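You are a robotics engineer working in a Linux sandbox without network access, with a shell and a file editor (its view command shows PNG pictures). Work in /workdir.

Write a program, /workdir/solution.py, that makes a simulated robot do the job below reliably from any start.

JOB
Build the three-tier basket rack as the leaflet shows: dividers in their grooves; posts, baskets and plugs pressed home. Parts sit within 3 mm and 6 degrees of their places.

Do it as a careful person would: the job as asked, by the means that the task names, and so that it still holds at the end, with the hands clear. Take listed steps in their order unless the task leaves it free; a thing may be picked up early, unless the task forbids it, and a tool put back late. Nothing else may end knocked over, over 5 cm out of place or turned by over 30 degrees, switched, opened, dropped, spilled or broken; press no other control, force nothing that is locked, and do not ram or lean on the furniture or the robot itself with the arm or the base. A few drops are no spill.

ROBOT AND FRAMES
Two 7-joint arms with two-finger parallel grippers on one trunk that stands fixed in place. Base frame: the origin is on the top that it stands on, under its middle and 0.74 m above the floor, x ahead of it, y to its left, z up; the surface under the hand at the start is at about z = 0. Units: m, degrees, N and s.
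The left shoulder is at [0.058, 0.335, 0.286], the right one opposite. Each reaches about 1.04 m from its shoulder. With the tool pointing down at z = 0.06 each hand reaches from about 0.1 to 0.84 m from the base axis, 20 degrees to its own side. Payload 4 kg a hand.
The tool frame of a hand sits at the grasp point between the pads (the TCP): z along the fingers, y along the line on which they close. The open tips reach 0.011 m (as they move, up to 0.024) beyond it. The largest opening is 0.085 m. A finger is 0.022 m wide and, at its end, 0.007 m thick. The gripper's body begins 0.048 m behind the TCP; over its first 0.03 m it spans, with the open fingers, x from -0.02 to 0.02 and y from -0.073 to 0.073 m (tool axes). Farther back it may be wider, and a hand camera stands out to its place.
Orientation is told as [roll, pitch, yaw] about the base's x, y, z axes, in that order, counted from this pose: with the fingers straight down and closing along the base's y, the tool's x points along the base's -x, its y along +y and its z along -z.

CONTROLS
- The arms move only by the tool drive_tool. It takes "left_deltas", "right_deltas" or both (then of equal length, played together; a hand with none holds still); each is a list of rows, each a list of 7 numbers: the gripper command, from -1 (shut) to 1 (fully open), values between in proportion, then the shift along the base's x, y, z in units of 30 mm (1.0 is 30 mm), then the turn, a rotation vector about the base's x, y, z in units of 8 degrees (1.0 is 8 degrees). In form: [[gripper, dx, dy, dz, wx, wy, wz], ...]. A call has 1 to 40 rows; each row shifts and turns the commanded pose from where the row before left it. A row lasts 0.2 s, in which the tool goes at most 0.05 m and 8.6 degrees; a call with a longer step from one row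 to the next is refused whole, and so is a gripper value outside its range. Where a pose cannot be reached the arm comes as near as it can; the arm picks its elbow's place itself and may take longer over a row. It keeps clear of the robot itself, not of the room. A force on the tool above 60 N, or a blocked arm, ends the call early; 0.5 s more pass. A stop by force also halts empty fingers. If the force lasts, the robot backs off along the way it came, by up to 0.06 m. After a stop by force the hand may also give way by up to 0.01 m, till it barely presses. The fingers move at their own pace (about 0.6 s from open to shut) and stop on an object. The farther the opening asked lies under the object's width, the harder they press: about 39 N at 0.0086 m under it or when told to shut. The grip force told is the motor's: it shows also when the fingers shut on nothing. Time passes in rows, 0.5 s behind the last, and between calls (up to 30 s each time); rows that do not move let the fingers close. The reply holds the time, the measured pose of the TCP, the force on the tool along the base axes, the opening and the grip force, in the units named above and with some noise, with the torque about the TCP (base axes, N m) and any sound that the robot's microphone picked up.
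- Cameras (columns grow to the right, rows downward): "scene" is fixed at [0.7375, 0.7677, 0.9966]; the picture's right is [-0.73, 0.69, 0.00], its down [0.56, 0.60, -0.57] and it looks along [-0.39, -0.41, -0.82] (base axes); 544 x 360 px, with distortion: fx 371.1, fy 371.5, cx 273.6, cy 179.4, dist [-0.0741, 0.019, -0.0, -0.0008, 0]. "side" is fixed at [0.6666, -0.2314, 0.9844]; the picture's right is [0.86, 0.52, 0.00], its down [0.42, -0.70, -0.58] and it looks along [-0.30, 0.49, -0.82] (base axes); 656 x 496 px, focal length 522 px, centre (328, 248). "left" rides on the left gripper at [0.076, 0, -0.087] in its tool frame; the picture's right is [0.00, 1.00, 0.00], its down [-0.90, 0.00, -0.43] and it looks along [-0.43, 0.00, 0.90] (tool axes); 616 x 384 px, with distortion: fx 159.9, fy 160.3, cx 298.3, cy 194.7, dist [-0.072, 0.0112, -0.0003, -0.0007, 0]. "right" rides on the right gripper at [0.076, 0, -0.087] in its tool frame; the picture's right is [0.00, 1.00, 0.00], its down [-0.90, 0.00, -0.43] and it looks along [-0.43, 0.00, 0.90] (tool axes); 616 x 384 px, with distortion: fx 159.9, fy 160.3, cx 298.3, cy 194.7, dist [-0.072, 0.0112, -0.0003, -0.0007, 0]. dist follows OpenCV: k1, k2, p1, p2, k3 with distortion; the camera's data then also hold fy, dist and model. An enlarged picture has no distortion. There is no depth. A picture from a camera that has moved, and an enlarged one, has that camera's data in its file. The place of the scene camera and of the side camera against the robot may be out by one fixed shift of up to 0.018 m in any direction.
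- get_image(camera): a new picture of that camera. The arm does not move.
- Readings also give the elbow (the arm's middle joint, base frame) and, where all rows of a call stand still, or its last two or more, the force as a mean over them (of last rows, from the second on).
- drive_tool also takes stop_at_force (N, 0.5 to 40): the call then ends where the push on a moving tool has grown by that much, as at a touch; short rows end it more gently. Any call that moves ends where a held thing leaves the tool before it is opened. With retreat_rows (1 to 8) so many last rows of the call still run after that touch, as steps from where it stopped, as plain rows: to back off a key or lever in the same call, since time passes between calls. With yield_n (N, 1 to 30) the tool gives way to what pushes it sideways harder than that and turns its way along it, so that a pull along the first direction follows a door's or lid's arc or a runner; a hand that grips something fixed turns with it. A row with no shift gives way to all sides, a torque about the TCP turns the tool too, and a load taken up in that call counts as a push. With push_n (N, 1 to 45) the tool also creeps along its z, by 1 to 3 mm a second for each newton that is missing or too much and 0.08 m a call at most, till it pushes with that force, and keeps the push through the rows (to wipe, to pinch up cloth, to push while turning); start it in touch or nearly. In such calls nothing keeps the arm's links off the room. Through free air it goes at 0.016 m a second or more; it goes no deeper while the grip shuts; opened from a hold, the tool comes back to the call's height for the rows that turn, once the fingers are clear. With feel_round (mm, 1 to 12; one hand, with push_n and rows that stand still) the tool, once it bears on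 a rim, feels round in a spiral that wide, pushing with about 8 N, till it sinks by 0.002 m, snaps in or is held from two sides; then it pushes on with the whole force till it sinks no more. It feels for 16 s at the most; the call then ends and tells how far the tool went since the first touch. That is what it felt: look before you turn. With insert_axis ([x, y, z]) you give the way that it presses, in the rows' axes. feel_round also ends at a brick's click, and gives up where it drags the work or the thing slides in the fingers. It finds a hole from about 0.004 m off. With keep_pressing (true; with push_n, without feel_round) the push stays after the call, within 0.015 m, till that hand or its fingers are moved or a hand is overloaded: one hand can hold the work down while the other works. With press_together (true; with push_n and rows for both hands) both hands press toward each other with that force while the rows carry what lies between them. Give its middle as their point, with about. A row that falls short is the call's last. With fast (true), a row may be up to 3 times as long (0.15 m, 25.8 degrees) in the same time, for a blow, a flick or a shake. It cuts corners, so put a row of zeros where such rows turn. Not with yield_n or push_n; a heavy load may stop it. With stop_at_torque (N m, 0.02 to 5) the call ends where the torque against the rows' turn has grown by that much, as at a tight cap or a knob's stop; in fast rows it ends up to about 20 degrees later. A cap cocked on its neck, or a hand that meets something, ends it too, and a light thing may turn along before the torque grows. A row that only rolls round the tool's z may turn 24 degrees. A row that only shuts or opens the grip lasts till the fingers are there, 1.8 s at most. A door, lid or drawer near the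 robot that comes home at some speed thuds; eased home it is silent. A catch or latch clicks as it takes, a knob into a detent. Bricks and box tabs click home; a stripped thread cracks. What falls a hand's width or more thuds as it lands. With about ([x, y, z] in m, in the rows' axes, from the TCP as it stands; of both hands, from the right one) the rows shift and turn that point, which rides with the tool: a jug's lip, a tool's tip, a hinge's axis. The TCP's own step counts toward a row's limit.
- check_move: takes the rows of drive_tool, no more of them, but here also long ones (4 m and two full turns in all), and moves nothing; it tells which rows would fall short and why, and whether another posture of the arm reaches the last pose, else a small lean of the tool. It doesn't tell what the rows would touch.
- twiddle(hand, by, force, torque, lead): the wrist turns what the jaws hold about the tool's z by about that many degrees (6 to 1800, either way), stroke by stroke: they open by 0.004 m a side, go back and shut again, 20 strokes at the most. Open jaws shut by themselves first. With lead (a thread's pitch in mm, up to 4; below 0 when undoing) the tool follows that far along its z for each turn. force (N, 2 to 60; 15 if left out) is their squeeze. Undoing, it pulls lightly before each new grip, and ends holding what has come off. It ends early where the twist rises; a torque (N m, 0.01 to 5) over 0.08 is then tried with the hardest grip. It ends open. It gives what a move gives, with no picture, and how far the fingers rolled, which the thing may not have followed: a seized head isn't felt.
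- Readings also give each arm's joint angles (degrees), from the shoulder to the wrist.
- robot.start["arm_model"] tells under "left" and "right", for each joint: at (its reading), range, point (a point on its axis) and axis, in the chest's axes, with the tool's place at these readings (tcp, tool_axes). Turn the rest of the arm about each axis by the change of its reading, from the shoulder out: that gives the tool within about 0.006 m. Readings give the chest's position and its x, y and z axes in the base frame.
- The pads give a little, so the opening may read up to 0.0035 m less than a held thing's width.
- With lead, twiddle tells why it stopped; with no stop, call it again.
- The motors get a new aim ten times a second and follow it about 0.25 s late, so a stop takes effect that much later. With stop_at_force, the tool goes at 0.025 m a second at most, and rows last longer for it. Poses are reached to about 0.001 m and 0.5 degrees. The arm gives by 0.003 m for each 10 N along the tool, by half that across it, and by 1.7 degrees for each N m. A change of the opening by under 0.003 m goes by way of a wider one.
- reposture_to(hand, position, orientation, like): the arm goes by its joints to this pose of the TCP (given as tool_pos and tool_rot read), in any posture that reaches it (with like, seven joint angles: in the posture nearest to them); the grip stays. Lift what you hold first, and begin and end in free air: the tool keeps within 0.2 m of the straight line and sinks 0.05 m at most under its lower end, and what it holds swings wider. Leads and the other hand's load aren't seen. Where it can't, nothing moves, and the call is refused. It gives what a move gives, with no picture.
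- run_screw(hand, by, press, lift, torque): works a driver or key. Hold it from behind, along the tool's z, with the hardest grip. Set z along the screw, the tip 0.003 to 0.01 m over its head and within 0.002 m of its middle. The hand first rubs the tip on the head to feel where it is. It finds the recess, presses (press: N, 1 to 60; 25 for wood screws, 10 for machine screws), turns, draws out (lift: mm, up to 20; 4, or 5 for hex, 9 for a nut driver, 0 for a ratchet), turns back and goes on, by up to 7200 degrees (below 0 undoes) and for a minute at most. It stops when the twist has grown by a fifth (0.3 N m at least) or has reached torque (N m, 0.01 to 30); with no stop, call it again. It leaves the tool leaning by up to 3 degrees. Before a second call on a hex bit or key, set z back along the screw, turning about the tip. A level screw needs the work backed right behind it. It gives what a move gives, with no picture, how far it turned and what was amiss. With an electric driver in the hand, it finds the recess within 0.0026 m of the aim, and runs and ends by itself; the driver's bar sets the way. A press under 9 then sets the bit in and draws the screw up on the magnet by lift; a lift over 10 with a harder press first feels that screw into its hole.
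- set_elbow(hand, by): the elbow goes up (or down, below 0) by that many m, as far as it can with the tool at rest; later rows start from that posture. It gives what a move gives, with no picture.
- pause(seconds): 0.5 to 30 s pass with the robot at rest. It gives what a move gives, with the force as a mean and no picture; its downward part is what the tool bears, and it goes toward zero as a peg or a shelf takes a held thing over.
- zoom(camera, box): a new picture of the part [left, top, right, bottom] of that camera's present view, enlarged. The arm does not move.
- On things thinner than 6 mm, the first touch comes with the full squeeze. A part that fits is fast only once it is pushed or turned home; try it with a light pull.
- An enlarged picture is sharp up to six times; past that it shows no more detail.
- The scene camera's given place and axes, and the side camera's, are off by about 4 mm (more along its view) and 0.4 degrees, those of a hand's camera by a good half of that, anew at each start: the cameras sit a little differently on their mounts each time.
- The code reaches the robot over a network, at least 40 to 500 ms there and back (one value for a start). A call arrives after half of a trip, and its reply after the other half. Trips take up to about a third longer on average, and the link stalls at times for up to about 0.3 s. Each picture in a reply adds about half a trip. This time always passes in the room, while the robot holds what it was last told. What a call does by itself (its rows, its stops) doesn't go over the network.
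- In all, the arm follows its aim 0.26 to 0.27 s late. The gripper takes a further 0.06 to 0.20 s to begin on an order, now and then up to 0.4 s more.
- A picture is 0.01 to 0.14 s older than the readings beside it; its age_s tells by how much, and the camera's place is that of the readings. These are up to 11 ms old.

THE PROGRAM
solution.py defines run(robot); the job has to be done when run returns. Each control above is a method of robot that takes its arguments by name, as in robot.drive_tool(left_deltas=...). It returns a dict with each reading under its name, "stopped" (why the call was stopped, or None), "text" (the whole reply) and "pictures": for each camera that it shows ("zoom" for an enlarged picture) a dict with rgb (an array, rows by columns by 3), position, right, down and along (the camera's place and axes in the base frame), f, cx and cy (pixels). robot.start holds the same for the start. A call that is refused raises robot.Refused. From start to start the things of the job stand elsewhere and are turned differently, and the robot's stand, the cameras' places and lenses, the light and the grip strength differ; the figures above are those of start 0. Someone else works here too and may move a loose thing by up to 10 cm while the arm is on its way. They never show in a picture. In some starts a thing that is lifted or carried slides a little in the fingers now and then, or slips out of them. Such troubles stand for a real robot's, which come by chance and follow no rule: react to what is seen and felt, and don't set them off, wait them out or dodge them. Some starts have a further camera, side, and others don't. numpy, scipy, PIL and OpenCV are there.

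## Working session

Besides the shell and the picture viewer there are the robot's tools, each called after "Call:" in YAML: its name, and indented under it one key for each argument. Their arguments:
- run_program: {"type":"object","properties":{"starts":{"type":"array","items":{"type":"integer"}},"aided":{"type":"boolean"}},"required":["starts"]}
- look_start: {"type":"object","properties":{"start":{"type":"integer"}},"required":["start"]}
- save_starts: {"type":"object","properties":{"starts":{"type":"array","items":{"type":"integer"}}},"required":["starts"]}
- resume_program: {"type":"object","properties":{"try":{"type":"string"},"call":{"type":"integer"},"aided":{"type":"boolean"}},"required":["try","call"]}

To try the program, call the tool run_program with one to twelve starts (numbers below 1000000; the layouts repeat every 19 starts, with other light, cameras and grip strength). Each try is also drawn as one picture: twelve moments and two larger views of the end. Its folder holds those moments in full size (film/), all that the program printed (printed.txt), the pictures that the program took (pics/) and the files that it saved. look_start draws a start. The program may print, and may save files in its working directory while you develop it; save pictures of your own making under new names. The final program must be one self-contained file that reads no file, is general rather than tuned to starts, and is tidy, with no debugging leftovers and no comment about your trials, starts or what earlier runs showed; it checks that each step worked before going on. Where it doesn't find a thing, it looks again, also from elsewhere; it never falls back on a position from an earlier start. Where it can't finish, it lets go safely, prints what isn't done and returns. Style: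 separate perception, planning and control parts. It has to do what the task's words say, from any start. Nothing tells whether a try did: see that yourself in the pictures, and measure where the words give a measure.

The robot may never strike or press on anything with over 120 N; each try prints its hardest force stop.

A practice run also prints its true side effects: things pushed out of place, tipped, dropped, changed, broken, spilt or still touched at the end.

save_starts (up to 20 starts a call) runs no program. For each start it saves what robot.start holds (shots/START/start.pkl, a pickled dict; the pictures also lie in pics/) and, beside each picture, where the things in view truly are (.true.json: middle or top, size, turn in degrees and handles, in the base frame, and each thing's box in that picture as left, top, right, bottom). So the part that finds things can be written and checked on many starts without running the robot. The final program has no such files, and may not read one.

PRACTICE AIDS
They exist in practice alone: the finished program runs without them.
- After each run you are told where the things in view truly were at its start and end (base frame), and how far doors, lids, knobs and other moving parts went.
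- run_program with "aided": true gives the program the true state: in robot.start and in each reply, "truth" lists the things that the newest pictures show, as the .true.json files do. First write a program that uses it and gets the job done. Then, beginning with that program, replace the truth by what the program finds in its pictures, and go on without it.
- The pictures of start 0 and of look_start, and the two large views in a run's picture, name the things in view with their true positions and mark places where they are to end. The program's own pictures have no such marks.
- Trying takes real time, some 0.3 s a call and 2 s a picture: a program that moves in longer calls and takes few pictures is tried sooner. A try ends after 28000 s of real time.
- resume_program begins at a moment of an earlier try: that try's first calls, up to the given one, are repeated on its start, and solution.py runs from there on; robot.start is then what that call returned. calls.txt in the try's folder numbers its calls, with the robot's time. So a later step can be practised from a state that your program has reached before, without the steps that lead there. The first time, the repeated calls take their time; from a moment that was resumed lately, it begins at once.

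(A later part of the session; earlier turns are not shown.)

```bash
cd /workdir && sed -n 305,445p src/30_planning.py
```

```text
    def _stations(self, q, sideways):
        """Postures above, beyond and beside the tool's place at q."""
        pose = self.linkage.forward(q)[0][0]
        outward = unit((pose[:3, 3] - self.linkage.shoulder) * (1, 1, 0))
        shifts = [0 * outward, 0.08 * outward, 0.18 * outward, (0.12, 0, 0)] + [by * np.cross(UP, outward) for by in sideways]
        goals = [shifted(pose, rise * UP + shift) for rise in (0, 0.05, 0.11, 0.19, 0.29, 0.40) for shift in shifts
                 if (rise or np.any(shift)) and pose[2, 3] + rise < 0.62]
        postures, slack = self.linkage.solve(np.array(goals), near=q)
        return postures[slack > 0.02]

    def _leg_is_clear(self, a, b, ends, trip):
        share = np.linspace(0, 1, 2 + int(np.degrees(np.abs(b - a)[:6].sum() + np.abs(b - a)[6] / 3) / 2.0))
        postures = a + share[:, None] * (b - a)
        places = self.linkage.forward(postures)[0][:, :3, 3]
        from_a, from_b = (np.linalg.norm(places - places[i], axis=1) for i in (0, -1))
        needed = np.minimum(trip.margin, np.minimum(ends[0] + 0.1 * from_a, ends[1] + 0.1 * from_b) - 0.002)
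        return places[:, 0].max() < trip.farthest and all(
            (self.clearance(postures[some], trip.opening, trip.load) >= needed[some]).all() for some in (slice(None, None, 5), slice(None)))

    def route(self, start, goal, opening, load=None):
        """Postures to pass from start to goal, the goal included, or None. If it can, a load stays over the work."""
        ends = np.array([start, goal])
        trips = [Trip(opening, load, 0.022), Trip(opening, load, 0.012)]
        if load:
            trips.insert(0, Trip(opening, load, 0.022, max(*self.linkage.forward(ends)[0][:, 0, 3] + 0.02, self.workshop.middle[0] + 0.15)))
        if self._leg_is_clear(start, goal, self.clearance(ends, opening, load), trips[0]):
            return [goal]
        for trip, sideways in itertools.product(trips, ((), (-0.2, -0.08, 0.08, 0.2))):
            route = self._search(np.vstack([ends] + [self._stations(q, sideways) for q in ends]), trip)
            if route:
                return route
        return None

    def _search(self, nodes, trip):
        """The cheapest clear way through the postures, from the first to the second. A load is kept low."""
        gaps, places = self.clearance(nodes, trip.opening, trip.load), self.linkage.forward(nodes)[0][:, :3, 3]
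        usable = {1, *np.flatnonzero((gaps > trip.margin) & (places[:, 0] < trip.farthest))}
        steps = np.abs(nodes[:, None] - nodes[None])
        cost = steps.max(2) + 0.15 * steps.sum(2) + 0.3 + (1.5 * places[:, 2] if trip.load else 0)
        queue, settled = [(0.0, 0.0, (0,))], set()
        while queue:
            _, so_far, path = heapq.heappop(queue)
            at = path[-1]
            if at in settled or (at and not self._leg_is_clear(nodes[path[-2]], nodes[at], gaps[[path[-2], at]], trip)):
                continue
            if at == 1:
                return [nodes[i] for i in path[1:]]
            settled.add(at)
            for i in usable - settled:
                heapq.heappush(queue, (so_far + cost[at, i] + (cost[i, 1] if i != 1 else 0), so_far + cost[at, i], path + (i,)))
        return None

    def shun_cost(self, goals):
        """A cost for tool poses close to those with which a step has failed."""
        costs = np.zeros(len(goals))
        for pose in self.shunned:
            alike = (np.einsum("nij,ij->n", goals[:, :3, :3], pose[:3, :3]) - 1) / 2 > np.cos(np.radians(40))
            costs += 3.0 * (alike & (np.linalg.norm(goals[:, :3, 3] - pose[:3, 3], axis=1) < 0.025))
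        return costs

    def rate_approaches(self, goals, retreats, opening, load=None, touching=(), final_opening=None):
        """For tool poses that are reached in a straight line from goal + retreat: the postures at the
        line's start and a margin (m), below 0 where the line is out of reach or not clear."""
        goals = np.asarray(goals)
        retreats = np.broadcast_to(retreats, (len(goals), 3))
        postures, slack = self.linkage.solve(shifted(goals, retreats))
        margin = np.full(len(goals), 0.03)
        q = postures.copy()
        for share in (1.0, 0.0, 0.33, 0.66):
            alive = np.flatnonzero((slack > np.radians(2.5)) & (margin > 0))
            if not len(alive):
                break
            q[alive], here = self.linkage.solve(shifted(goals[alive], share * retreats[alive]), near=postures[alive])
            slack[alive] = np.minimum(slack[alive], here)
            near = [self.workshop.ground, *touching] if share < 1 else ()
            margin[alive] = np.minimum(margin[alive], self.clearance(q[alive], opening, load, near))
            if final_opening is not None:
                margin[alive] = np.minimum(margin[alive], self.clearance(q[alive], final_opening, load, near))
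        return postures, np.minimum(margin, (np.degrees(slack) - 2.5) * 0.002)


def by_corner(corner, pitch, width):
    """The tool pose with this pitch at which the fingers' lowest edge lies at the corner."""
    return tool_pose(corner, 0, pitch) @ pose_of((0.011 * np.sign(pitch), 0, -tip_length(width)))


def by_end(depth, pitch, width):
    """The tool pose with this pitch at which the fingers reach so far down from a short part's upper end."""
    return by_corner((0.006 * np.sign(pitch) * np.cos(np.radians(2 * pitch)), 0, -depth), pitch, width)


PITCHES = (0, -10, 10, -18, 18, -25, 25, -32, 32, -40, 40)
STEEP = (-52, 52, -64, 64, -76, 76)


def upright_holds(kind):
    if kind == "post":
        return [Hold(tool_pose((0, 0, -0.021), 0, pitch), 0.031, 0.017, abs(pitch + 6) / 25) for pitch in PITCHES] + [
            Hold(by_end(0.028, pitch, 0.017), 0.031, 0.017, abs(pitch) / 12) for pitch in STEEP]
    if kind == "divider":
        return [Hold(tool_pose((0, 0, -0.001), 0, pitch), 0.022, 0.0025, abs(pitch) / 25) for pitch in PITCHES]
    if kind == "plug":
        return [Hold(by_end(0.0108, pitch, 0.020), opening, 0.020, abs(pitch) / 12 + (0.040 - opening) / 0.006)
                for opening in (0.040, 0.030) for pitch in PITCHES + STEEP]
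    return [Hold(tool_pose((0, 0.0660, -0.010), yaw, pitch), 0.044, 0.0245, abs(pitch) / 12)
            for yaw in (0, 180) for pitch in PITCHES[:7]]


def fallen_holds(kind):
    """A lying part is held with the finger tips down at the surface, one that leans or stands on its head by an end
    or edge. A post can be taken aslant at its top, so that a turn stands it up; the holds for passing leave the part's
    top free for the other hand. Where room is short, the fingers come less widely open."""
    def aslant(radius, along, slant):
        corner = (radius - 0.0012, 0, along - radius * np.sin(np.radians(2 * slant)))
        return tool_pose(corner, 0, -slant) @ pose_of((0.011 * np.sign(90 - slant), 0, -tip_length(2 * radius)))

    def across(along, side, roll, pitch):
        depth = 0.001 + 0.018 * abs(np.sin(np.radians(roll)))
        return pose_of((along, 0, -0.031), turned("x", 90 * side + roll)) @ by_end(depth, pitch, 0.036)

    def add(use, pose, width, cost, feels=True):
        for turn, (play, extra) in itertools.product((0, 180), ((0.014, 0), (0.007, 2.5))):
            holds.append(Hold(pose @ level_pose((0, 0, 0), turn), width + play, width, cost + extra, feels, use))

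    holds, bottom_up = [], pose_of(-HEIGHT[kind] * UP, turned("y", 180))
    if kind == "post":
        for along, slant in lattice((-0.018, -0.036), (40, 28, 55)):
            add("fit", aslant(POST_RADIUS, along, slant), 0.017, abs(slant - 40) / 25 - 40 * (along + 0.018))
        for along, slant in lattice((-0.066, -0.078, -0.090), (90, 65, 115, 140)):
            add("pass", aslant(POST_RADIUS, along, slant), 0.017, abs(slant - 90) / 40)
        for along, slant in lattice((-0.008, -0.028, -0.050), (90, 60, 120, 35, 145)):
            add("move", aslant(POST_RADIUS, along, slant), 0.017, abs(slant - 90) / 40 + 40 * (along + 0.050))
        for pitch in (0, -25, 25, -50, 50):
            add("pass", bottom_up @ by_end(0.032, pitch, 0.017), 0.017, 1 + abs(pitch) / 40, False)
    elif kind == "plug":
        for along, slant in ((-0.026, 90), (-0.0135, 72), (-0.0405, 103)):
            add("pass", aslant(PLUG_RADIUS, along, slant), 0.0132, abs(slant - 90) / 12)
        for pitch in PITCHES + STEEP[:2]:
            add("pass", bottom_up @ by_end(0.009, pitch, 0.013), 0.0132, abs(pitch) / 12, False)
        for pitch in (0, -20, 20, -38, 38, -55, 55):
```

```bash
cd /workdir && cat src/40_control.py; cat dev/drops.py; cat dev/build; cat dev/debug.py
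```

```text
# ======================================================================================
# Control: the arms' moves, with what they felt and heard
# ======================================================================================

class Link:
    """Calls the robot, keeps its latest readings and counts the snaps that it heard."""

    def __init__(self, robot):
        self.robot, self.readings = robot, dict(robot.start)
        self.snaps, self.checks = 0, []

    def call(self, control, **arguments):
        try:
            reply = getattr(self.robot, control)(**arguments)
        except self.robot.Refused as refusal:
            raise Refusal(f"{control} was refused: {refusal}") from refusal
        self.readings.update(reply)
        self.snaps += sum(line.count("snap") for line in reply["text"].splitlines() if "heard" in line)
        for check in self.checks:
            check()
        return reply


class Arm:
    """One arm with its gripper."""

    SHIFT_UNIT, TURN_UNIT = 0.030, 8.0
    OPENINGS, COMMANDS = (0, 0.013, 0.021, 0.030, 0.042, 0.064, 0.085), (-1, -0.7, -0.5, -0.3, 0, 0.5, 1)

    def __init__(self, link, hand, workshop):
        self.link, self.hand = link, hand
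        self.linkage = Linkage(link.readings, hand)
        self.planner = Planner(self.linkage, workshop)
        self.command = 1.0
        self.load = None
        link.checks.append(self._check_load)

    def _reading(self, name):
        return np.array(self.link.readings[f"{self.hand}_{name}"], float)

    @property
    def pose(self):
        roll, pitch, yaw = self._reading("tool_rot")
        return tool_pose(self._reading("tool_pos"), yaw, pitch, roll)

    @property
    def posture(self):
        return np.radians(self._reading("joint angles"))

    @property
    def opening(self):
        return float(self._reading("grip_width"))

    @property
    def force(self):
        return self._reading("contact_force")

    @property
    def load_pose(self):
        return self.pose @ self.load.pose

    def _check_load(self):
        """Keeps a held part's pose up to date, and opens the hand when the part is gone."""
        if self.load:
            part, hold, before = self.load.part, self.load.hold, self.load.part.pose[:3, 3]
            part.pose = self.load_pose
            if self.opening < 0.4 * hold.width:
                self.load = None
                self.set_opening(hold.opening)
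                raise Lost(part, "slipped from the fingers", (before + 2 * part.pose[:3, 3]) / 3)

    def correct_load(self, pose):
        self.load.pose, self.load.part.pose = inverse(self.pose) @ pose, pose

    def hide_in(self, view):
        for screen in hand_screens(self.opening):
            view.hide(transform(self.pose, screen))

    def _drive(self, steps, **options):
        rows = [[self.command, *map(float, step[:3] / self.SHIFT_UNIT), *map(float, step[3:] / self.TURN_UNIT)]
                for step in np.asarray(steps, float)]
        return self.link.call("drive_tool", **{f"{self.hand}_deltas": rows}, **options)

    def set_opening(self, opening):
        command = float(np.interp(opening, self.OPENINGS, self.COMMANDS))
        if command != self.command:
            self.command = command
            self._drive(np.zeros((1, 6)))

    def _reposture(self, pose, posture):
        angles = Rotation.from_matrix(pose[:3, :3] @ FINGERS_DOWN).as_euler("xyz", degrees=True)
        reply = self.link.call("reposture_to", hand=self.hand, position=pose[:3, 3].tolist(),
                               orientation=angles.tolist(), like=np.degrees(posture).tolist())
        if reply["stopped"]:
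            self.hold_still()
            raise Trouble(f"the {self.hand} arm was stopped: {reply['stopped']}")

    def _swing(self, pose, posture, halvings=4):
        """Goes by the joints to a pose; in shorter stages where the robot refuses to."""
        try:
            self._reposture(pose, posture)
        except Refusal:
            if not halvings:
                raise
            halfway = (self.posture + posture) / 2
            self._swing(self.linkage.forward(halfway)[0][0], halfway, halvings - 1)
            self._swing(pose, posture, halvings - 1)

    def _posture_for(self, pose):
        (posture,), (slack,) = self.linkage.solve(pose, near=self.posture)
        if slack <= 0:
            raise Trouble(f"a pose is out of the {self.hand} arm's reach")
        return posture

    def move_to(self, pose, within=0.001):
        """Goes to a pose close by, and again if it ends farther off than wished."""
        for _ in range(3):
            try:
                self._reposture(pose, self._posture_for(pose))
            except Refusal:
                self.glide((pose - self.pose)[:3, 3])
            if np.linalg.norm((self.pose - pose)[:2, 3]) < within:
                break

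    def travel(self, pose, posture=None):
        """Goes to the pose by a clear route."""
        here, posture = self.posture, self._posture_for(pose) if posture is None else posture
        route = self.planner.route(here, posture, self.opening, self.load)
        if route is None:
            raise Trouble(f"the {self.hand} arm has no clear route")
        stops = []
        for station in route:
            pieces = 1 + int(np.degrees(np.abs(station - here)[:6].max()) / 55)
            stops += [here + (station - here) * (i + 1) / pieces for i in range(pieces)]
            here = station
        for stop in stops[:-1]:
            self._swing(self.linkage.forward(stop)[0][0], stop)
        self._swing(pose, posture)

    def glide(self, shift, step=0.010, **options):
        """Moves the tool in a straight line; tells whether it was stopped."""
        rows = int(np.clip(np.ceil(np.linalg.norm(shift) / step), 1, 40))
        return bool(self._drive(np.tile(np.r_[shift, 0, 0, 0] / rows, (rows, 1)), **options)["stopped"])

    def probe(self, shift, force):
        """Moves slowly in a straight line until the push has grown by the force; tells whether it did."""
        return self.glide(shift, 0.004, stop_at_force=force)

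    def push_down(self, force, steps=np.zeros((6, 6)), **options):
        self._drive(steps, push_n=force, insert_axis=[0.0, 0.0, -1.0], **options)

    def rub(self, radius, force):
        """Pushes down while the tool goes out to a level circle, once round it and back."""
        circle = [radius * turned("z", angle)[:, 0] for angle in range(0, 361, 36)]
        places = np.vstack([np.zeros(3), circle, np.zeros((2, 3))])
        self.push_down(force, np.pad(np.diff(places, axis=0), ((0, 0), (0, 3))))

    def wipe(self, shift, force):
        """Pushes down while the tool shifts, until something holds it back."""
        rows = int(np.ceil(np.linalg.norm(shift) / 0.004))
        self.push_down(force, np.vstack([np.zeros((3, 6)), np.tile(np.r_[shift, 0, 0, 0] / rows, (rows, 1))]), stop_at_force=3 * force)

    def hold_still(self):
        """Lets a moment pass, in which fingers that have lost their part shut."""
        self._drive(np.zeros((3, 6)))


class Camera:
    """A hand's camera. It takes enlarged pictures, which have no distortion."""

    def __init__(self, link, arm):
        self.link, self.arm = link, arm
        picture = link.readings["pictures"][arm.hand]
        self.mount = np.zeros(6)
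        self.whole = View(picture, self.mount)
        self.distortion = picture.get("dist", (0, 0))[:2]
        self.lens = inverse(arm.pose) @ self.whole.told

    def view(self, points, least=1.6):
        """A picture, enlarged at least so many times, of the part of the view that holds the points."""
        local = transform(inverse(nudged(self.arm.pose @ self.lens, self.mount)), points)
        rays = np.clip(local[:, :2] / np.maximum(local[:, 2:], 0.01), -1.4, 1.4)
        square = (rays ** 2).sum(1, keepdims=True)
        pixels = rays * (1 + self.distortion[0] * square + self.distortion[1] * square ** 2) * self.whole.focal + self.whole.centre
        size = self.whole.size * np.clip((np.ptp(pixels, axis=0) / self.whole.size).max(), 1 / 6, 1 / least)
        corner = np.clip((pixels.min(0) + pixels.max(0) - size) / 2, 0, self.whole.size - size)
        reply = self.link.call("zoom", camera=self.arm.hand, box=[int(side) for side in (*corner, *(corner + size))])
        view = View(reply["pictures"]["zoom"], self.mount)
        self.arm.hide_in(view)
        return view


class Station:
    """Both arms. One works at a time, while the other waits out of its way."""

    PARKED = {"left": tool_pose((0.37, 0.68, 0.36), -140), "right": tool_pose((0.33, -0.33, 0.38), -140)}

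    def __init__(self, robot, workshop):
        self.link = Link(robot)
        self.arms = {hand: Arm(self.link, hand, workshop) for hand in HANDS}
        self.cameras = {hand: Camera(self.link, self.arms[hand]) for hand in HANDS}
        self.parked = {hand: self.arms[hand].linkage.solve(self.PARKED[hand])[0][0] for hand in HANDS}
        for hand in HANDS:
            self.other(hand).planner.other_parked = self.arms[hand].planner.body(self.parked[hand], 0.085)

    def other(self, hand):
        return self.arms[HANDS[1 - HANDS.index(hand)]]

    def mind(self, hand):
        """Gives the arm, with its planner told where the other one is."""
        other = self.other(hand)
        self.arms[hand].planner.other_arm = other.planner.body(other.posture, other.opening)
        return self.arms[hand]

    def is_parked(self, hand):
        return bool(gap_between(self.arms[hand].pose, self.PARKED[hand]) < 0.02)

    def park(self, hand):
        if not self.is_parked(hand):
            self.mind(hand).travel(self.PARKED[hand], self.parked[hand])

    def use(self, hand):
        self.park(self.other(hand).hand)
        return self.mind(hand)

    def handiest(self, plans, changing=1.5):
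        """Of a grasp or stroke for each hand, the cheapest to which there is a route, with its hand; or None.
        Changing hands has a cost."""
        for hand in sorted(filter(plans.get, HANDS), key=lambda hand: plans[hand].cost + changing * self.is_parked(hand)):
            if self.arms[hand].planner.alone().route(self.arms[hand].posture, plans[hand].posture, plans[hand].opening):
                return hand, plans[hand]
        return None

    def look(self, hand, points, distance, slant=15, bearing=None, wrist=None, least=1.6):
        """Moves the hand's camera to face the points, and takes their picture; None where it can't."""
        arm, camera = self.mind(hand), self.cameras[hand]
        plan = plan_look(arm.planner, arm.posture, camera.lens, np.mean(points, 0), distance, slant, bearing,
                         arm.opening, arm.load, wrist)
        if plan is None or arm.planner.route(arm.posture, plan[1], arm.opening, arm.load) is None:
            return None
        arm.travel(*plan)
        return camera.view(points, least)




# deliberate drops, to practise the recovery
WINDOWS = [(0, 1, 2), (1, 3, 4, 5), (6, 7, 8), (7, 9, 10, 11), (12, 13, 14), (13, 15, 16, 17)]
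def _window(robot): return WINDOWS[int(round(abs(robot.start['left_tool_pos'][0]) * 1e4)) % len(WINDOWS)]
Builder.MOST_FAILURES = 14
_rng = [None]
def _release(arm, shift):
    load = arm.load; arm.load = None
    log('  @DROP', load.part.name, 'at', (arm.pose @ load.pose)[:3, 3])
    arm.command = float(np.interp(load.hold.width + 0.02, arm.OPENINGS, arm.COMMANDS)); arm._drive(np.tile(np.r_[shift, 0, 0, 0] / 3, (3, 1)))
    arm.load = load; arm.set_opening(0)
_travel = Arm.travel
def _travel2(self, pose, posture=None):
    load = self.load
    if _rng[0] is None: _rng[0] = np.random.default_rng(int(abs(self.link.robot.start['left_tool_pos'][0]) * 1e4) + SEED)
    rng = _rng[0]
    if load and not getattr(load.part, 'seen', False) and not load.doubts and load.hold.use == "fit":
        load.part.seen = True
        if sum(s.done for s in _B[0].slots) in _window(self.link.robot):
            route = [self.posture] + self.planner.route(self.posture, posture, self.opening, load)
            ends = np.cumsum([0] + [np.abs(b - a).max() for a, b in zip(route, route[1:])])
            u = np.clip(rng.uniform(0.3, 1.1), 0, 1) * ends[-1]
            at = lambda u: np.array([np.interp(u, ends, column) for column in np.array(route).T])
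            for e, q in zip(ends[1:], route[1:]):
                if e < u: self._reposture(self.linkage.forward(q)[0][0], q)
            if u > 0: self._reposture(self.linkage.forward(at(u))[0][0], at(u))
            ahead = self.linkage.forward(at(u + 0.12))[0][0][:3, 3] - self.pose[:3, 3]
            _release(self, ahead * (u > 0))
    return _travel(self, pose, posture)
Arm.travel = _travel2
_find = Scout.find
def _find2(self, *a):
    r = _find(self, *a)
    if r: r.seen = True
    return r
Scout.find = _find2
CAP = 2200
_advance = Builder.advance
def _advance2(self, slots):
    if self.station.link.readings['t'] > CAP: raise Hopeless('time cap')
    if sum(s.done for s in self.slots) > max(_window(self.station.link.robot)): raise Hopeless(f'window {_window(self.station.link.robot)} passed')
    _advance(self, slots)
Builder.advance = _advance2
SEED = 0
_print = print
def print(*a):
    if not str(a[0]).startswith("Not done"): _print(*a)
#!/bin/bash
# dev/build            -> final file;   dev/build extra.py ... -> with debug and extras appended
cd /workdir
if [ $# -eq 0 ]; then cat src/*.py > solution.py; else cat src/*.py dev/debug.py "$@" > solution.py; fi
python -c "import ast;ast.parse(open('solution.py').read())" && wc -l solution.py


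# ---------------------------------------------------------------- development only
import builtins, pickle, sys, traceback, time as _time
np.set_printoptions(suppress=True, precision=4, linewidth=200)
_log = open('log.txt', 'w')
def log(*a): builtins.print(*a, file=_log, flush=True)
def print(*a): log('PRINT', *a); builtins.print(*a)
_call = Link.call
_n = [0]
_truth = []
_B = []
def _moved(r):
    T = r.get('truth') or []
    for t in T:
        c = np.array(t['centre']); same = [u for u in _truth if u['name'] == t['name']]
        u = min(same, key=lambda u: np.linalg.norm(c - u['centre'])) if same else None
        if u is None or np.linalg.norm(c - u['centre']) > 0.0015 or abs(t['tilt'] - u['tilt']) > 1:
            log('      TRUE', t['name'], t['centre'], 'yaw', t['yaw'], 'tilt', t['tilt']); _truth.append(t)
def ps(P): return f'{(P[:3,3]*1000).round(1)} {Rotation.from_matrix(P[:3,:3]).as_euler("xyz",degrees=True).round(1)}'
def _caller():
    names = [f.name for f in traceback.extract_stack()]
    return next((n for n in names[::-1] if n in ('_sweep', '_shots', '_examine', '_calibrate', 'confirm', 'measure_posts', '_side_view', 'measure_load', 'inspect', 'bring', 'survey') or n.startswith('x_')), names[-5])
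def _logged(self, control, **a):
    _n[0] += 1
    checks, self.checks = self.checks, []
    try:
        r = _call(self, control, **a)
    except Trouble as e:
        log(f'#{_n[0]} {control} REFUSED', str(e)[:300], a); raise
    finally:
        self.checks = checks
    if control in ('zoom', 'get_image'):
        tag = _caller()
        for k, p in r['pictures'].items():
            q = dict(p); q['readings'] = {k: v for k, v in self.readings.items() if k.startswith(('left_', 'right_', 'truth'))}; q['camera'] = a['camera']
            q['rgb'] = None; q['tag'] = tag
            if _B:
                q['mount'] = _B[0].station.cameras[a['camera']].mount.copy()
                q['parts'] = [(x.kind, x.colour, x.fitted, x.pose) for x in _B[0].workshop.parts]
                arm = _B[0].loaded_arm; q['load'] = arm and (arm.load.part.kind, arm.load.part.colour, arm.load_pose, arm.hand)
            cv2.imwrite(f'c{_n[0]:04d}.png', p['rgb'][:, :, ::-1]); pickle.dump(q, open(f'c{_n[0]:04d}.pkl', 'wb'))
        log(f'#{_n[0]} {control}', a['camera'], tag); _moved(r)
    else:
        h = a.get('hand') or ('left' if 'left_deltas' in a else 'right')
        d = ''
        if control == 'drive_tool':
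            rows = np.array(a[h + '_deltas']); d = f'g={rows[-1,0]:.2f} d={(rows[:,1:4].sum(0)*30).round(1)} ' + ' '.join(f'{k[:4]}={v}' for k, v in a.items() if 'deltas' not in k and 'axis' not in k)
        if control == 'reposture_to':
            d = f"err={((np.array(r[h+'_tool_pos'])-a['position'])*1000).round(1)} dq={np.abs(np.array(r[h+'_joint angles'])-a['like']).max():.1f}"
        log(f"#{_n[0]} t={r['t']:.1f} {h[0]} {control[:5]} {d} -> {r[h+'_tool_pos']} {r[h+'_tool_rot']} F{r[h+'_contact_force']} T{r[h+'_ft_torque']} w={r[h+'_grip_width']}", 'STOP:' + str(r['stopped'])[:90] if r['stopped'] else '')
        for l in r['text'].split('\n'):
            if not l.startswith(('t:', 'left_', 'right_', 'chest', 'stopped')) and 'allow a turn' not in l and 'as much as was asked' not in l and l.strip(): log('      >>', l[:330])
    for check in checks: check()
    return r
Link.call = _logged
def _after(owner, name, fn):
    old = getattr(owner, name) if not isinstance(owner, dict) else owner[name]
    def new(*a, **k):
        t = _time.process_time(); r = old(*a, **k); m = fn(r, *a, **k)
        if m: log(f'  @{name}', m, f'({_time.process_time() - t:.1f}s)')
        return r
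    if isinstance(owner, dict): owner[name] = new
    else: setattr(owner, name, new)
_G = globals()
_after(Builder, '__init__', lambda r, s, robot: _B.append(s))
_after(_G, 'search', lambda r, v, kind, *a, **k: f'{kind} ' + ' '.join(f'{f.support:.2f}@{(middle_of(kind, f.pose)*1000).round().astype(int).tolist()}' for f in r[:10] if f.support > 0.3))
_after(_G, 'sight_basket', lambda r, v, c, g, *a, **k: _caller() not in ('_sweep', 'survey', '_calibrate') and f'{c} ' + (f'{len(r.holes)} {ps(r.pose)} d={ps(inverse(g) @ r.pose)}' if r else 'None'))
_after(_G, 'rim_agrees', lambda r, *a: _caller() != 'survey' and str(r))
_after(_G, 'pin_down', lambda r, v, kind, pose: f'{kind} {r.support:.2f} {ps(r.pose)} mid {(middle_of(kind, r.pose) * 1000).round(1)} lean {lean_of(r.pose):.0f} from {(middle_of(kind, pose) * 1000).round()} lean {lean_of(pose):.0f}')
_after(_G, 'plan_offer', lambda r, *a: str(r and ps(r[0])))
_after(Matcher, 'best', lambda r, s, *a: _caller() != '_examine' and f'{s.kind} {r.support:.2f} {ps(r.pose)} d={ps(inverse(s._pose(np.zeros(6))) @ r.pose)} foot={((transform(r.pose, (0, 0, -HEIGHT[s.kind])) - transform(s._pose(np.zeros(6)), (0, 0, -HEIGHT[s.kind]))) * 1000).round(1)}')
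def _cal(r, s, pose):
    pickle.dump({h: s.station.cameras[h].mount for h in HANDS}, open('mounts.pk', 'wb'))
    return f'{ps(r)} {[np.r_[s.station.cameras[h].mount[:3] * 1000, np.degrees(s.station.cameras[h].mount[3:])].round(2) for h in HANDS]}'
_after(Scout, '_calibrate', _cal)
_after(Scout, 'survey', lambda r, s: '\n' + '\n'.join(f'    {p.name} {ps(p.pose)}' for p in s.workshop.parts if p.kind in COUNT))
_after(Scout, 'measure_posts', lambda r, s, b, places, *a: ' '.join('None' if p is None else str(((p - b.pose @ q)[:3, 3] * 1000).round(1)) for p, q in zip(r, places)))
_after(Builder, 'check_tier', lambda r, s, slot, *a: ps(slot.pose))
_after(Scout, 'inspect', lambda r, s, kind, c, seat: 'None' if r is None else f'{kind} off {(np.array(misplacement(kind, r, seat)) * 1000).round(1)}')
_after(Scout, 'find', lambda r, *a: 'None' if r is None else f'{r.name} {ps(r.pose)}')
_after(Scout, 'confirm', lambda r, s, h, p: f'{r} {ps(p.pose)}')
_after(Builder, 'choose_grasp', lambda r, *a, **k: f'===== {r[1].part.name} {r[1].part.pose[:3, 3]} {r[0]} hold {r[1].hold.cost:.2f} use={r[1].hold.use} open={r[1].hold.opening:.3f} cost {r[1].cost:.2f}')
_after(Builder, 'bring', lambda r, s, arm, base, slots: f'seat {ps(r[1])}')
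_after(Builder, 'press', lambda r, *a, **k: f'height {r * 1000:.1f}')
_route = Planner.route
def _timed_route(self, *a, **k):
    t = _time.process_time(); r = _route(self, *a, **k); t = _time.process_time() - t
    if t > 2 or r is None: log(f'  @route {r and len(r)} ({t:.1f}s)')
    return r
Planner.route = _timed_route
_gone = Builder.goes_in
def _gone2(self, arm, seat, snaps):
    r = _gone(self, arm, seat, snaps)
    log('  @entered', arm.load.part.kind, r, 'at', ((arm.load_pose - seat)[:3, 3] * 1000).round(1)); return r
Builder.goes_in = _gone2
_after(Builder, 'set_straight', lambda r, s, p, seat: ps(p.pose))
_run = run
def run(robot):
    try: _run(robot)
    except Exception: log(traceback.format_exc()); builtins.print('CRASH')
```

```bash
cd /workdir && cat src/25_edges.py; cat dev/off.py; cat dev/plan.py; cat dev/f
```

```text
# --- Posts, plugs and dividers: found and measured by their outlines ---

def _lathe(*profile):
    angles = np.arange(36) * np.pi / 18
    return np.array([(r * np.cos(a), r * np.sin(a), z) for r, z in profile for a in angles])


def _plate(*corners):
    return np.array([(i * x, j * 0.0012, z) for x, z in corners for i in (-1, 1) for j in (-1, 1)])


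def _slot(x):
    half = ((-0.0028, 0.0086), (-0.0014, 0.0103), (0.0014, 0.0103), (0.0028, 0.0086))
    return np.array([(x + i * dx, 0, -0.031 + i * dz) for i in (1, -1) for dx, dz in half])


# Each part as convex pieces, and the marks on it: closed lines, with the sides from which they are seen.
PIECES = {
    "post": [_lathe((0.00745, 0), (0.00845, -0.002), (0.00845, -0.0933)),
             _lathe((0.00665, -0.0933), (0.00665, -0.103), (0.0054, -0.105))],
    "plug": [_lathe((0.0087, 0), (0.0101, -0.0028), (0.0101, -0.0117)),
             _lathe((0.0066, -0.0117), (0.0066, -0.0203), (0.0051, -0.023))],
    "divider": [_plate((0.0613, -0.013), (0.0572, -0.0455), (0.0545, -0.049)), _plate((0.014, 0), (0.0195, -0.013))],
}
MARKS = {
    "post": [(_lathe((0.00645, 0)), [(0, 0, 1)])],
    "plug": [],
    "divider": [(_slot(x), [(0, 1, 0), (0, -1, 0)]) for x in (np.arange(8) - 3.5) * 0.0126],
}


def outline(view, kind, pose, count, whole=False):
    """About so many points (base frame) on the edges that a part shows, each with a second one farther along its edge.
    Unless the whole is asked for, points outside the picture or behind its screens are left out."""
    loops = []
    for piece in PIECES[kind]:
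        points = transform(pose, piece)
        loops.append(points[_hull(view.project(points))])
    eye = transform(inverse(pose), view.pose[:3, 3])
    marks = [transform(pose, line) for line, faces in MARKS[kind] if (np.array(faces) @ unit(eye - line[0])).max() > 0.35]
    corners = [view.project(loop) for loop in loops + marks]
    lengths = [np.linalg.norm(np.roll(loop, -1, 0) - loop, axis=1) + 1e-9 for loop in corners]
    spacing = sum(map(np.sum, lengths)) / count
    in_front = (0, 1) if kind == "divider" else (int(eye[2] < PIECES[kind][0][:, 2].min()),)
    pairs = []
    for i, (loop, length) in enumerate(zip(loops + marks, lengths)):
        ends = np.cumsum(length)
        along = np.arange(spacing / 2, ends[-1], spacing)
        k = np.searchsorted(ends, along)
        sides = (np.roll(loop, -1, 0) - loop)[k]
        spots = loop[k] + (1 - (ends[k] - along) / length[k])[:, None] * sides
        pixels = view.project(spots)
        shown = whole | view.shows(spots)
        for j in in_front if i < len(loops) else ():
            shown &= (j == i) | ~_inside(pixels, corners[j], 1.0)
        pairs.append(np.stack([spots, spots + 0.001 * unit(sides)], 1)[shown])
    return np.concatenate(pairs)


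def in_picture(view, pairs):
    """The pixels of an outline's points, and the normals of its edges there."""
    pixels = view.project(pairs)
    return pixels[..., 0, :], unit((pixels[..., 1, :] - pixels[..., 0, :])[..., ::-1] * (1, -1))


def edge_image(view, blur):
    """For each pixel: twice the direction of its edge as a vector no longer than 1, and the edge's strength."""
    if blur not in view.edges:
        rgb = cv2.GaussianBlur(view.rgb.astype(np.float32), (0, 0), blur)
        total = rgb.sum(2, keepdims=True) + 45
        tones = np.concatenate([np.log(total), rgb @ np.float32([[4, -2], [0, 4], [-4, -2]]) / total], 2)
        gx, gy = (cv2.Sobel(tones, -1, *order, scale=blur / 8) for order in ((1, 0), (0, 1)))
        xx, yy, xy = (gx * gx).sum(2), (gy * gy).sum(2), (gx * gy).sum(2)
        floor = 0.012 ** 2 + 4 * np.median(xx + yy)
        view.edges[blur] = np.dstack([(xx - yy) / (xx + yy + floor), 2 * xy / (xx + yy + floor), np.sqrt(xx + yy)]).astype(np.float32)
    return view.edges[blur]


def _doubled(normals):
    return np.stack([normals[..., 0] ** 2 - normals[..., 1] ** 2, 2 * normals[..., 0] * normals[..., 1]], -1)


def _agreement(view, blur, pixels, normals):
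    """How well edges with these normals lie at each set of pixels: 1 at best, 0 by chance."""
    return (sample(edge_image(view, blur), pixels)[..., :2] * _doubled(normals)).sum(-1).mean(-1)


def _blur_for(view, place, length):
    """The blur (px) that evens out so many m at a place."""
    pixels = length * view.focal[0] / np.linalg.norm(place - view.pose[:3, 3])
    return float(2.0 ** np.clip(np.round(np.log2(pixels)), 0, 3))


def _nearest_edges(view, pixels, normals, reach):
    """For each pixel, how far along its normal the best edge lies, and how clear that edge is (0 to 1)."""
    steps = np.arange(-reach - 0.5, reach + 0.6, 0.5)
    found = sample(edge_image(view, 1.0), pixels[:, None] + steps[:, None] * normals[:, None])
    clear, strength = (found[..., :2] * _doubled(normals)[:, None]).sum(-1)[:, 1:-1], found[..., 2]
    before, here, after = strength[:, :-2], strength[:, 1:-1], strength[:, 2:]
    merit = np.maximum(clear, 0) * here ** 0.3 * ((here >= before) & (here > after)) / (1 + (steps[1:-1] / reach) ** 2)
    at = np.arange(len(pixels)), merit.argmax(1)
    bend = np.maximum(2 * here[at] - before[at] - after[at], 1e-9)
    return steps[1:-1][at[1]] + np.clip(0.25 * (after[at] - before[at]) / bend, -0.5, 0.5), np.where(merit[at] > 0, clear[at], 0)


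@dataclass
class Fit:
    """A pose that fits a part's outline; support is the share of the outline that was seen there."""
    pose: np.ndarray
    support: float
    merit: float


class Matcher:
    """Fits a part to views. The part may be off its guess by the doubt: shifts and turns (rad) in a frame."""

    def __init__(self, views, kind, guess, doubt, frame=None):
        self.views, self.kind, self.doubt = views, kind, np.array(doubt, float)
        self.frame = pose_of(middle_of(kind, guess)) if frame is None else frame
        self.local = inverse(self.frame) @ guess

    def _pose(self, x):
        return nudged(self.frame, x * self.doubt) @ self.local

    def _outlines(self, x, count):
        """The views that show the part at x, each with its outline there."""
        outlines = [(view, outline(view, self.kind, self._pose(x), count)) for view in self.views]
        return [(view, pairs) for view, pairs in outlines if len(pairs) > count / 4]

    def _edges(self, x, reach):
        """For the outlines at x: the gaps (px) to the pictures' edges, how clear those are, and how x changes the gaps."""
        nearby = [self._pose(x + step) @ inverse(self._pose(x)) for step in 0.01 * np.eye(6)]
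        for view, pairs in self._outlines(x, 140):
            pixels, normals = in_picture(view, pairs)
            moves = np.stack([view.project(transform(other, pairs[:, 0])) - pixels for other in nearby], 2) / 0.01
            yield *_nearest_edges(view, pixels, normals, reach), np.einsum("pkd,pk->pd", moves, normals)

    def _starts(self, count, samples):
        """Places within the doubt where the blurred edges agree best, some way apart."""
        tries = np.random.default_rng(0).uniform(-2.2, 2.2, (samples, 6)) * np.linspace(0, 1, samples)[:, None] ** 0.25
        steps = tries * self.doubt
        turns = self.frame[:3, :3] @ Rotation.from_rotvec(steps[:, 3:]).as_matrix()
        scores, shifts = -0.01 * (tries ** 2 * (self.doubt > 0)).sum(1), []
        for view, pairs in self._outlines(np.zeros(6), 70):
            moved = transform(inverse(self.frame), pairs) @ turns.transpose(0, 2, 1)[:, None]
            pixels, normals = in_picture(view, moved + transform(self.frame, steps[:, :3])[:, None, None])
            blur = _blur_for(view, self.frame[:3, 3], 0.12 * self.doubt[:3].max())
            scores = scores + _agreement(view, blur, pixels, normals) / len(self.views)
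            shifts.append(((pixels - pixels[0]) * normals[0]).sum(2) / blur)
        starts = []
        while shifts and len(starts) < count and np.isfinite(scores.max()):
            best = scores.argmax()
            starts.append(tries[best])
            scores[np.hstack([shift - shift[best] for shift in shifts]).std(1) < 1.2] = -np.inf
        return starts

    def refine(self, x=np.zeros(6), reaches=(6, 4, 2.5, 2)):
        for reach in reaches:
            rows = list(self._edges(x, reach))
            if not rows:
                return Fit(self._pose(x), 0.0, 0.0)
            gaps, clear, slopes = (np.concatenate(column) for column in zip(*rows))
            step = np.zeros(6)
            for width in (reach / 1.5, reach / 2.5, reach / 3.5, reach / 3.5):
                weights = 0.3 * clear / (1 + ((gaps - slopes @ step) / width) ** 2) ** 2
                step = np.linalg.solve((slopes.T * weights) @ slopes + np.eye(6), slopes.T @ (weights * gaps) - x)
            x = x + step
        support = float(np.mean(clear * np.exp(-0.5 * ((gaps - slopes @ step) / 0.9) ** 2)))
        return Fit(self._pose(x), support, support - 0.01 * float(x @ x))

    def best(self, starts=4, samples=4000, reaches=(6, 4, 2.5, 2)):
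        return best_of(self.refine(x, reaches) for x in [np.zeros(6)] + self._starts(starts, samples))


def best_of(fits):
    return max(fits, key=lambda fit: fit.merit)


def likeliest(views, kind, fits):
    """Of fits in different attitudes, the one that explains most of the views' edges; each view may be a little off."""
    def evidence(view, pose):
        fit = Matcher([view], kind, pose, (0.001, 0.001, 0.001, 0.02, 0.02, 0.02)).refine()
        return (fit.support - 0.25) * len(outline(view, kind, fit.pose, 140)) / 40

    return max(fits, key=lambda fit: fit.merit + np.mean([evidence(view, fit.pose) for view in views]))


# Points that show a part's own colour.
SKINS = {
    "post": lattice((0,), (0,), np.linspace(-0.085, -0.012, 9)),
    "plug": lattice((-0.004, 0, 0.004), (-0.004, 0, 0.004), (-0.004,)),
    "divider": np.vstack([lattice(np.linspace(-0.05, 0.05, 9), (0,), (-0.016,)), lattice((-0.008, 0, 0.008), (0,), (-0.005,))]),
}


def paleness(view):
    """1 where a pixel is white or grey, 0 where it is coloured or black. In the shade, grey takes on the colour round it."""
    rgb = cv2.GaussianBlur(view.rgb.astype(np.float32), (0, 0), 0.7)
    total = rgb.sum(2) + 20
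    tint = np.hypot((rgb[..., 0] - rgb[..., 2]) / total - 0.02, 1.3 * (rgb @ np.float32([-1, 2, -1])) / total)
    return (np.clip((np.interp(total, (260, 340), (0.27, 0.21)) - tint) / 0.07, 0, 1) * np.clip((total - 70) / 50, 0, 1)).astype(np.float32)


def _edge_on(view, kind, pose):
    return kind == "divider" and abs(unit(view.pose[:3, 3] - pose[:3, 3]) @ pose[:3, 1]) < 0.2


def _wood_round(view, kind, pose):
    """The share of a part's outline that has something warmer in colour than the part beside it."""
    def warmth(pixels):
        rgb = sample(view.rgb, pixels[None])[0].astype(float)
        return (rgb[:, 0] - rgb[:, 2]) / (rgb.sum(1) + 20)

    pixels, normals = in_picture(view, outline(view, kind, pose, 200))
    own = np.median(warmth(view.project(transform(pose, SKINS[kind]))))
    return np.mean(np.maximum(warmth(pixels + 3 * normals), warmth(pixels - 3 * normals)) > own + 0.05) if len(pixels) else 0.0


def _looks_right(view, kind, pose, pale):
    """Whether the picture has the part's colour at the pose. A divider that stands on the board also has wood round it,
    and a plug's top is no darker than what is round it."""
    on_board = lean_of(pose) < 35 and pose[2, 3] < BOARD + HEIGHT[kind] + 0.005
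    if _edge_on(view, kind, pose) or (kind == "divider" and on_board and _wood_round(view, kind, pose) < 0.66):
        return False
    pixels = view.project(transform(pose, SKINS[kind]))[None]
    if kind == "plug" and lean_of(pose) < 35:
        light = view.rgb.sum(2, dtype=np.float32)
        around = view.project(transform(pose, _lathe((0.017, -0.006))))[None]
        if np.median(sample(light, pixels)) < 0.85 * np.median(sample(light, around)):
            return False
    return sample(pale, pixels).mean() > 0.45


def _peaks(view, kind, stances, area, pale):
    """Poses at which the outline agrees with the picture better than nearby, the best first."""
    tile, grain = 0.072, 0.003
    low, high = np.array(area[:2]), np.array(area[2:])
    counts = np.ceil((high - low) / tile).astype(int)
    size = (high - low) / counts
    spots = [np.linspace(-side / 2, side / 2, 1 + int(np.ceil(side / grain))) for side in size]
    shifts, peaks = lattice(*spots, (0,)), []
    for cell, stance in itertools.product(lattice(*map(range, counts)), stances):
        pose = shifted(stance, (*(low + (cell + 0.5) * size), 0))
        if _edge_on(view, kind, pose) or not view.sees(pose[:3, 3] + shifts[::37]).any():
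            continue
        likely = np.flatnonzero(sample(pale, view.project(transform(pose, SKINS[kind]) + shifts[:, None])).mean(1) > 0.35)
        if len(likely):
            pairs = outline(view, kind, pose, 60, whole=True)
            scores = np.zeros((len(spots[0]), len(spots[1])), np.float32)
            scores.flat[likely] = _agreement(view, _blur_for(view, pose[:3, 3], 0.0016),
                                             view.project(pairs[:, 0] + shifts[likely, None]), in_picture(view, pairs)[1])
            tops = np.flatnonzero((scores > 0.22) & (scores == cv2.dilate(scores, np.ones((5, 5), np.uint8))))
            peaks += [(scores.flat[i], shifted(pose, shifts[i])) for i in tops]
    return [pose for _, pose in sorted(peaks, key=lambda peak: -peak[0])]


def doubt_for(kind, pose):
    """How far a loose part may be from where a search puts it: shifts and turns (rad) in the base's axes."""
    if lean_of(pose) > 35:
        return (0.004, 0.004, 0.007, 0.06, 0.06, 0.15 if kind == "plug" else 0.07)
    return (0.003, 0.003, 0.0007, 0, 0, 0.06 * (kind == "divider"))


def search(view, kind, stances, area, hidden_by=(), tries=36):
    """Fits of parts in one of the stances anywhere in an area (least x and y, greatest x and y), the best first.
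    Places in line with the parts of hidden_by are left out."""
    pale = paleness(view)
    covers = [view.project(transform(part.pose, BASKET_HULL) if part.kind == "basket"
                           else corners_of(part.kind, part.pose, -0.001)) for part in hidden_by]
    covers = [cover[_hull(cover)] for cover in covers]
    tried, fits = [], []
    for pose in _peaks(view, kind, stances, area, pale):
        middle = middle_of(kind, pose)
        if (sum(np.linalg.norm(middle - other) < 0.022 for other in tried) >= (8 if lean_of(pose) > 35 else 3)
                or any(_inside(view.project(middle[None]), cover, 0.0)[0] for cover in covers)):
            continue
        tried.append(middle)
        fit = Matcher([view], kind, pose, doubt_for(kind, pose)).refine(reaches=(3 * _blur_for(view, middle, 0.0012), 5, 3, 2))
        if view.shows(transform(fit.pose, SKINS[kind])).mean() > 0.6 and _looks_right(view, kind, fit.pose, pale):
            fits.append(fit)
        if len(tried) == tries:
            break
    return distinct(kind, fits)


def distinct(kind, fits):
    """The best fit at each place, the best first."""
    kept = []
    for fit in sorted(fits, key=lambda fit: -fit.merit):
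        if all(np.linalg.norm(middle_of(kind, fit.pose) - middle_of(kind, other.pose)) > 0.022 for other in kept):
            kept.append(fit)
    return kept


def agreed_on(kind, fits):
    """The poses on which fits from several pictures agree, the surest first."""
    def weight(fit):
        return sum(other.support * np.exp(-0.5 * (gap_between(fit.pose, other.pose) / 0.007) ** 2)
                   for other in fits if other.support > 0.38)

    return [fit.pose for fit in distinct(kind, [replace(fit, merit=weight(fit)) for fit in fits]) if fit.merit > 0.82]


def pin_down(views, kind, pose):
    """The best fit in all views of a part that the first shows at about this pose.
    From one view neither its distance nor its lean is known, and its ends look much alike."""
    middle, length = middle_of(kind, pose), pose[:3, 0 if kind == "divider" else 2]
    ray = unit(views[0].pose[:3, 3] - middle)
    across = unit(np.cross(ray, length))
    frame = pose_of(middle + 0.012 * ray, np.column_stack([np.cross(across, ray), across, ray]))
    doubt = (0.004, 0.003, 0.013, 0.3, 0.25, 0.03) if kind == "divider" else (0.006, 0.001, 0.013, 0, 0.4, 0.02)
    rough = Matcher(views, kind, shifted(pose, 0.012 * ray), doubt, frame).best(8, 12000, (12, 8, 5, 3, 2)).pose
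    guesses = [guess for guess in (rough, flipped(kind, rough)) if kind == "plug" or lean_of(guess) < 160]
    for stance in standing(kind, 0) + lying(kind, 0)[::2] if kind == "plug" else ():
        guesses.append(shifted(stance, middle_of(kind, rough) - middle_of(kind, stance)))
    doubt = (0.003,) * 3 + (0.15 if kind == "plug" else 0.06,) * 3
    return likeliest(views, kind, [Matcher(views, kind, guess, doubt).best(3) for guess in guesses])


def looks_right_in(views, kind, pose):
    return np.mean([_looks_right(view, kind, pose, paleness(view)) for view in views]) >= 0.5


def settled(kind, pose):
    """A fitted pose, made upright or flat if it nearly is; a lying post's or plug's with its x pointing down."""
    if lean_of(pose) < (12 if kind == "plug" else 3):
        return level_pose(pose[:3, 3], yaw_of(pose))
    if kind == "divider" and abs(pose[2, 1]) > np.cos(np.radians(6)):
        middle = pose_of(middle_of(kind, pose))
        return middle @ pose_of(rotation=Rotation.from_rotvec(np.cross(pose[:3, 1] * pose[2, 1], UP)).as_matrix()) @ inverse(middle) @ pose
    if kind == "divider" or abs(pose[2, 2]) > 0.97:
        return pose
    side = unit(np.cross(UP, pose[:3, 2]))
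    return pose_of(pose[:3, 3], np.column_stack([np.cross(side, pose[:3, 2]), side, pose[:3, 2]]))


def find_basket(views, colour, tops):
    """The pose of a basket that a picture shows as a whole, with its top at about one of the heights, or None."""
    sightings = [sight_basket(view, colour, guess, FREE, 30)
                 for view in views for top in tops for guess in basket_outlines(view, colour, top)]
    sightings = [sighting for sighting in sightings if sighting and rim_agrees(sighting.view, colour, sighting.pose)]
    return at_rest(max(sightings, key=lambda sighting: len(sighting.holes)).pose, tops) if sightings else None


def at_rest(pose, tops):
    """A basket's pose, made level at the nearest of the heights if it is close to that."""
    top = min(tops, key=lambda top: abs(top - pose[2, 3]))
    return level_pose((*pose[:2, 3], top), yaw_of(pose)) if lean_of(pose) < 2.5 and abs(top - pose[2, 3]) < 0.008 else pose


def fit_on_points(pose, local, points):
    """The pose shifted and turned in the level so that its local points come nearest to the points."""
    def misfit(x):
        return (transform(nudged(pose, (x[0], x[1], 0, 0, 0, x[2])), local) - points)[:, :2].ravel() * 1000

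    x = least_squares(misfit, np.zeros(3), x_scale=0.001).x
    return nudged(pose, (x[0], x[1], 0, 0, 0, x[2]))


"""offline helpers"""
import glob,os,pickle,sys,time
exec(''.join(open(f).read() for f in sorted(glob.glob('/workdir/src/*.py'))))
sys.path.insert(0,'/workdir/tmp'); from mont import mont
np.set_printoptions(suppress=True,precision=4,linewidth=170)
def load(path,mounts=None):
    p=pickle.load(open(path+'.pkl','rb'))
    if p.get('rgb') is None: p['rgb']=cv2.imread(path+'.png')[:,:,::-1].copy()
    cam=p.get('camera') or p.get('hand')
    v=View(p,mounts[cam] if mounts and cam in mounts else np.zeros(6)); v.raw=p; v.name=os.path.basename(path); v.cam=cam; return v
def draw(v,pts,col=(255,0,0),im=None,s=2,px=False):
    if im is None: im=cv2.resize(v.rgb[:,:,::-1],None,fx=s,fy=s,interpolation=cv2.INTER_CUBIC)
    for u in (pts if px else v.project(pts)).reshape(-1,2):
        if np.abs(u).max()<5000: cv2.circle(im,(int((u[0]+.5)*s),int((u[1]+.5)*s)),1,col[::-1],-1)
    return im
def ps(P): return f'{(P[:3,3]*1000).round(1)} {Rotation.from_matrix(P[:3,:3]).as_euler("xyz",degrees=True).round(2)}'
def tool(v,h=None):
    R=v.raw['readings']; h=h or v.cam; r,p,y=R[h+'_tool_rot']; return tool_pose(R[h+'_tool_pos'],y,p,r),R[h+'_grip_width']
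def views(run,tags=None):
    out=[]
    for d in sorted(glob.glob('/workdir/runs/'+run)):
        mp=[f for f in (d+'/mounts2.pk',d+'/mounts.pk') if os.path.exists(f)]; M=pickle.load(open(mp[0],'rb')) if mp else None
        for f in sorted(glob.glob(d+'/c*.pkl')):
            if tags and pickle.load(open(f,'rb'))['tag'] not in tags: continue
            v=load(f[:-4],M); v.path=f[:-4]; v.tag=v.raw['tag']; v.run=d.split('start')[-1]; v.truth=v.raw['readings'].get('truth') or []
            for h in HANDS:
                T,w=tool(v,h)
                for c in hand_screens(w):
                    if h==v.cam: v.hide(transform(T,c))
            out.append(v)
    return out
def tpose(t):
    k=[k for k in HEIGHT if k in t['name']][0]; return level_pose(np.array(t['centre'])+(0,0,HEIGHT[k]/2),t['yaw']-90*(k=='divider'))
def show(v,kind,P,im=None,col=(255,0,0),s=2,n=200): return draw(v,outline(v,kind,P,n)[:,0],col,im,s)
def cropto(v,im,pts,s=2,size=(380,380),label=''):
    u=v.project(pts)*s; c=(u.min(0)+u.max(0))/2; h=max(np.ptp(u,axis=0).max()*0.6,40)
    A=np.array([[size[0]/2/h,0,size[0]/2-c[0]*size[0]/2/h],[0,size[0]/2/h,size[1]/2-c[1]*size[0]/2/h]]); o=cv2.warpAffine(im,A,size); cv2.putText(o,label,(4,14),0,0.45,(0,0,255),1); return o
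def sheet(ims,cols=4):
    ims=list(ims)
    while len(ims)%cols: ims.append(ims[0]*0)
    cv2.imwrite('/workdir/tmp/m.png',np.vstack([np.hstack(ims[i:i+cols]) for i in range(0,len(ims),cols)]))
"""offline planning helpers"""
exec(open('/workdir/dev/off.py').read())
class _R:
    class Refused(Exception): pass
    def __init__(s,n): s.start=pickle.load(open(f'/workdir/shots/{n}/start.pkl','rb'))
def world(path):
    """builder with the workshop as it was at a picture"""
    p=pickle.load(open(path+'.pkl','rb')); n=int(os.path.dirname(path).split('start')[-1])%19
    B=Builder(_R(n)); W=B.workshop
    for k,c,f,P in p['parts']:
        if c=='blue': W.add(Part(k,P,c,f))
        elif k not in ('ground','leg'): W.parts.append(Part(k,P,c,f))
    B.station.link.readings.update({k:v for k,v in p['readings'].items() if k!='truth'})
    for s in B.slots:
        b=W.basket(s.base)
        if b and b.fitted:
            s.part=next((x for x in W.parts if x.fitted and x.kind==s.kind and gap_between(x.pose,B.seat_of(s))<0.01),None); s.done=s.part is not None
    return B
def stage(n_done,dx=0.0,pink=((0.2,-0.02),85)):
    """a made-up workshop with so many slots done"""
    B=Builder(_R(12 if dx else 0)); W=B.workshop
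    W.add(Part('basket',level_pose((0.218+dx,0.3,BLUE_TOP),90),'blue',True)); W.add(Part('basket',level_pose((pink[0][0]+dx,pink[0][1],0.06),pink[1]),'pink')); W.add(Part('basket',level_pose((0.218+dx,0.605,0.06),90),'yellow'))
    for x in (.35,.415):
        for y in (-.105,-.059,-.013,.033): W.add(Part('post',level_pose((x+dx,y,0.1195))))
    for y in (.55,.595,.64,.685): W.add(Part('divider',level_pose((.385+dx,y,.061))))
    for p in [(0.35,-0.19,0.023),(0.488,-0.151,0.023),(0.485,0.18,0.023),(0.49,0.437,0.023)]: W.add(Part('plug',level_pose(np.add(p,(dx,0,0)))))
    for i,s in enumerate(B.slots[:n_done+1]):
        x=W.in_turn(s.kind,s.colour)[0]; W.vacant=[Part(x.kind,x.pose)]
        if i==n_done: W.parts.remove(x)
        else: x.pose,x.fitted,s.part,s.done=B.seat_of(s),True,x,True
    for h in HANDS:
        P=Station.PARKED[h]; B.station.link.readings.update({h+'_tool_pos':P[:3,3],h+'_tool_rot':[0,0,-140],h+'_joint angles':np.degrees(B.station.parked[h])})
    return B
def seats(B): return [B.seat_of(s) for s in B.due_slots]
#!/bin/bash
# dev/f RUN FROM TO : compact log
awk -v a=$2 -v b=$3 '/^#[0-9]+/{n=substr($1,2)+0} n>=a && n<=b' /workdir/runs/*$1/log.txt | sed 's/STOP:stopped.*/STOP/; s/ T\[[^]]*\]//; s/  */ /g' | grep -v "zoom\|repos err\|d=\[0. 0. 0.\] ->" | cut -c1-170
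```

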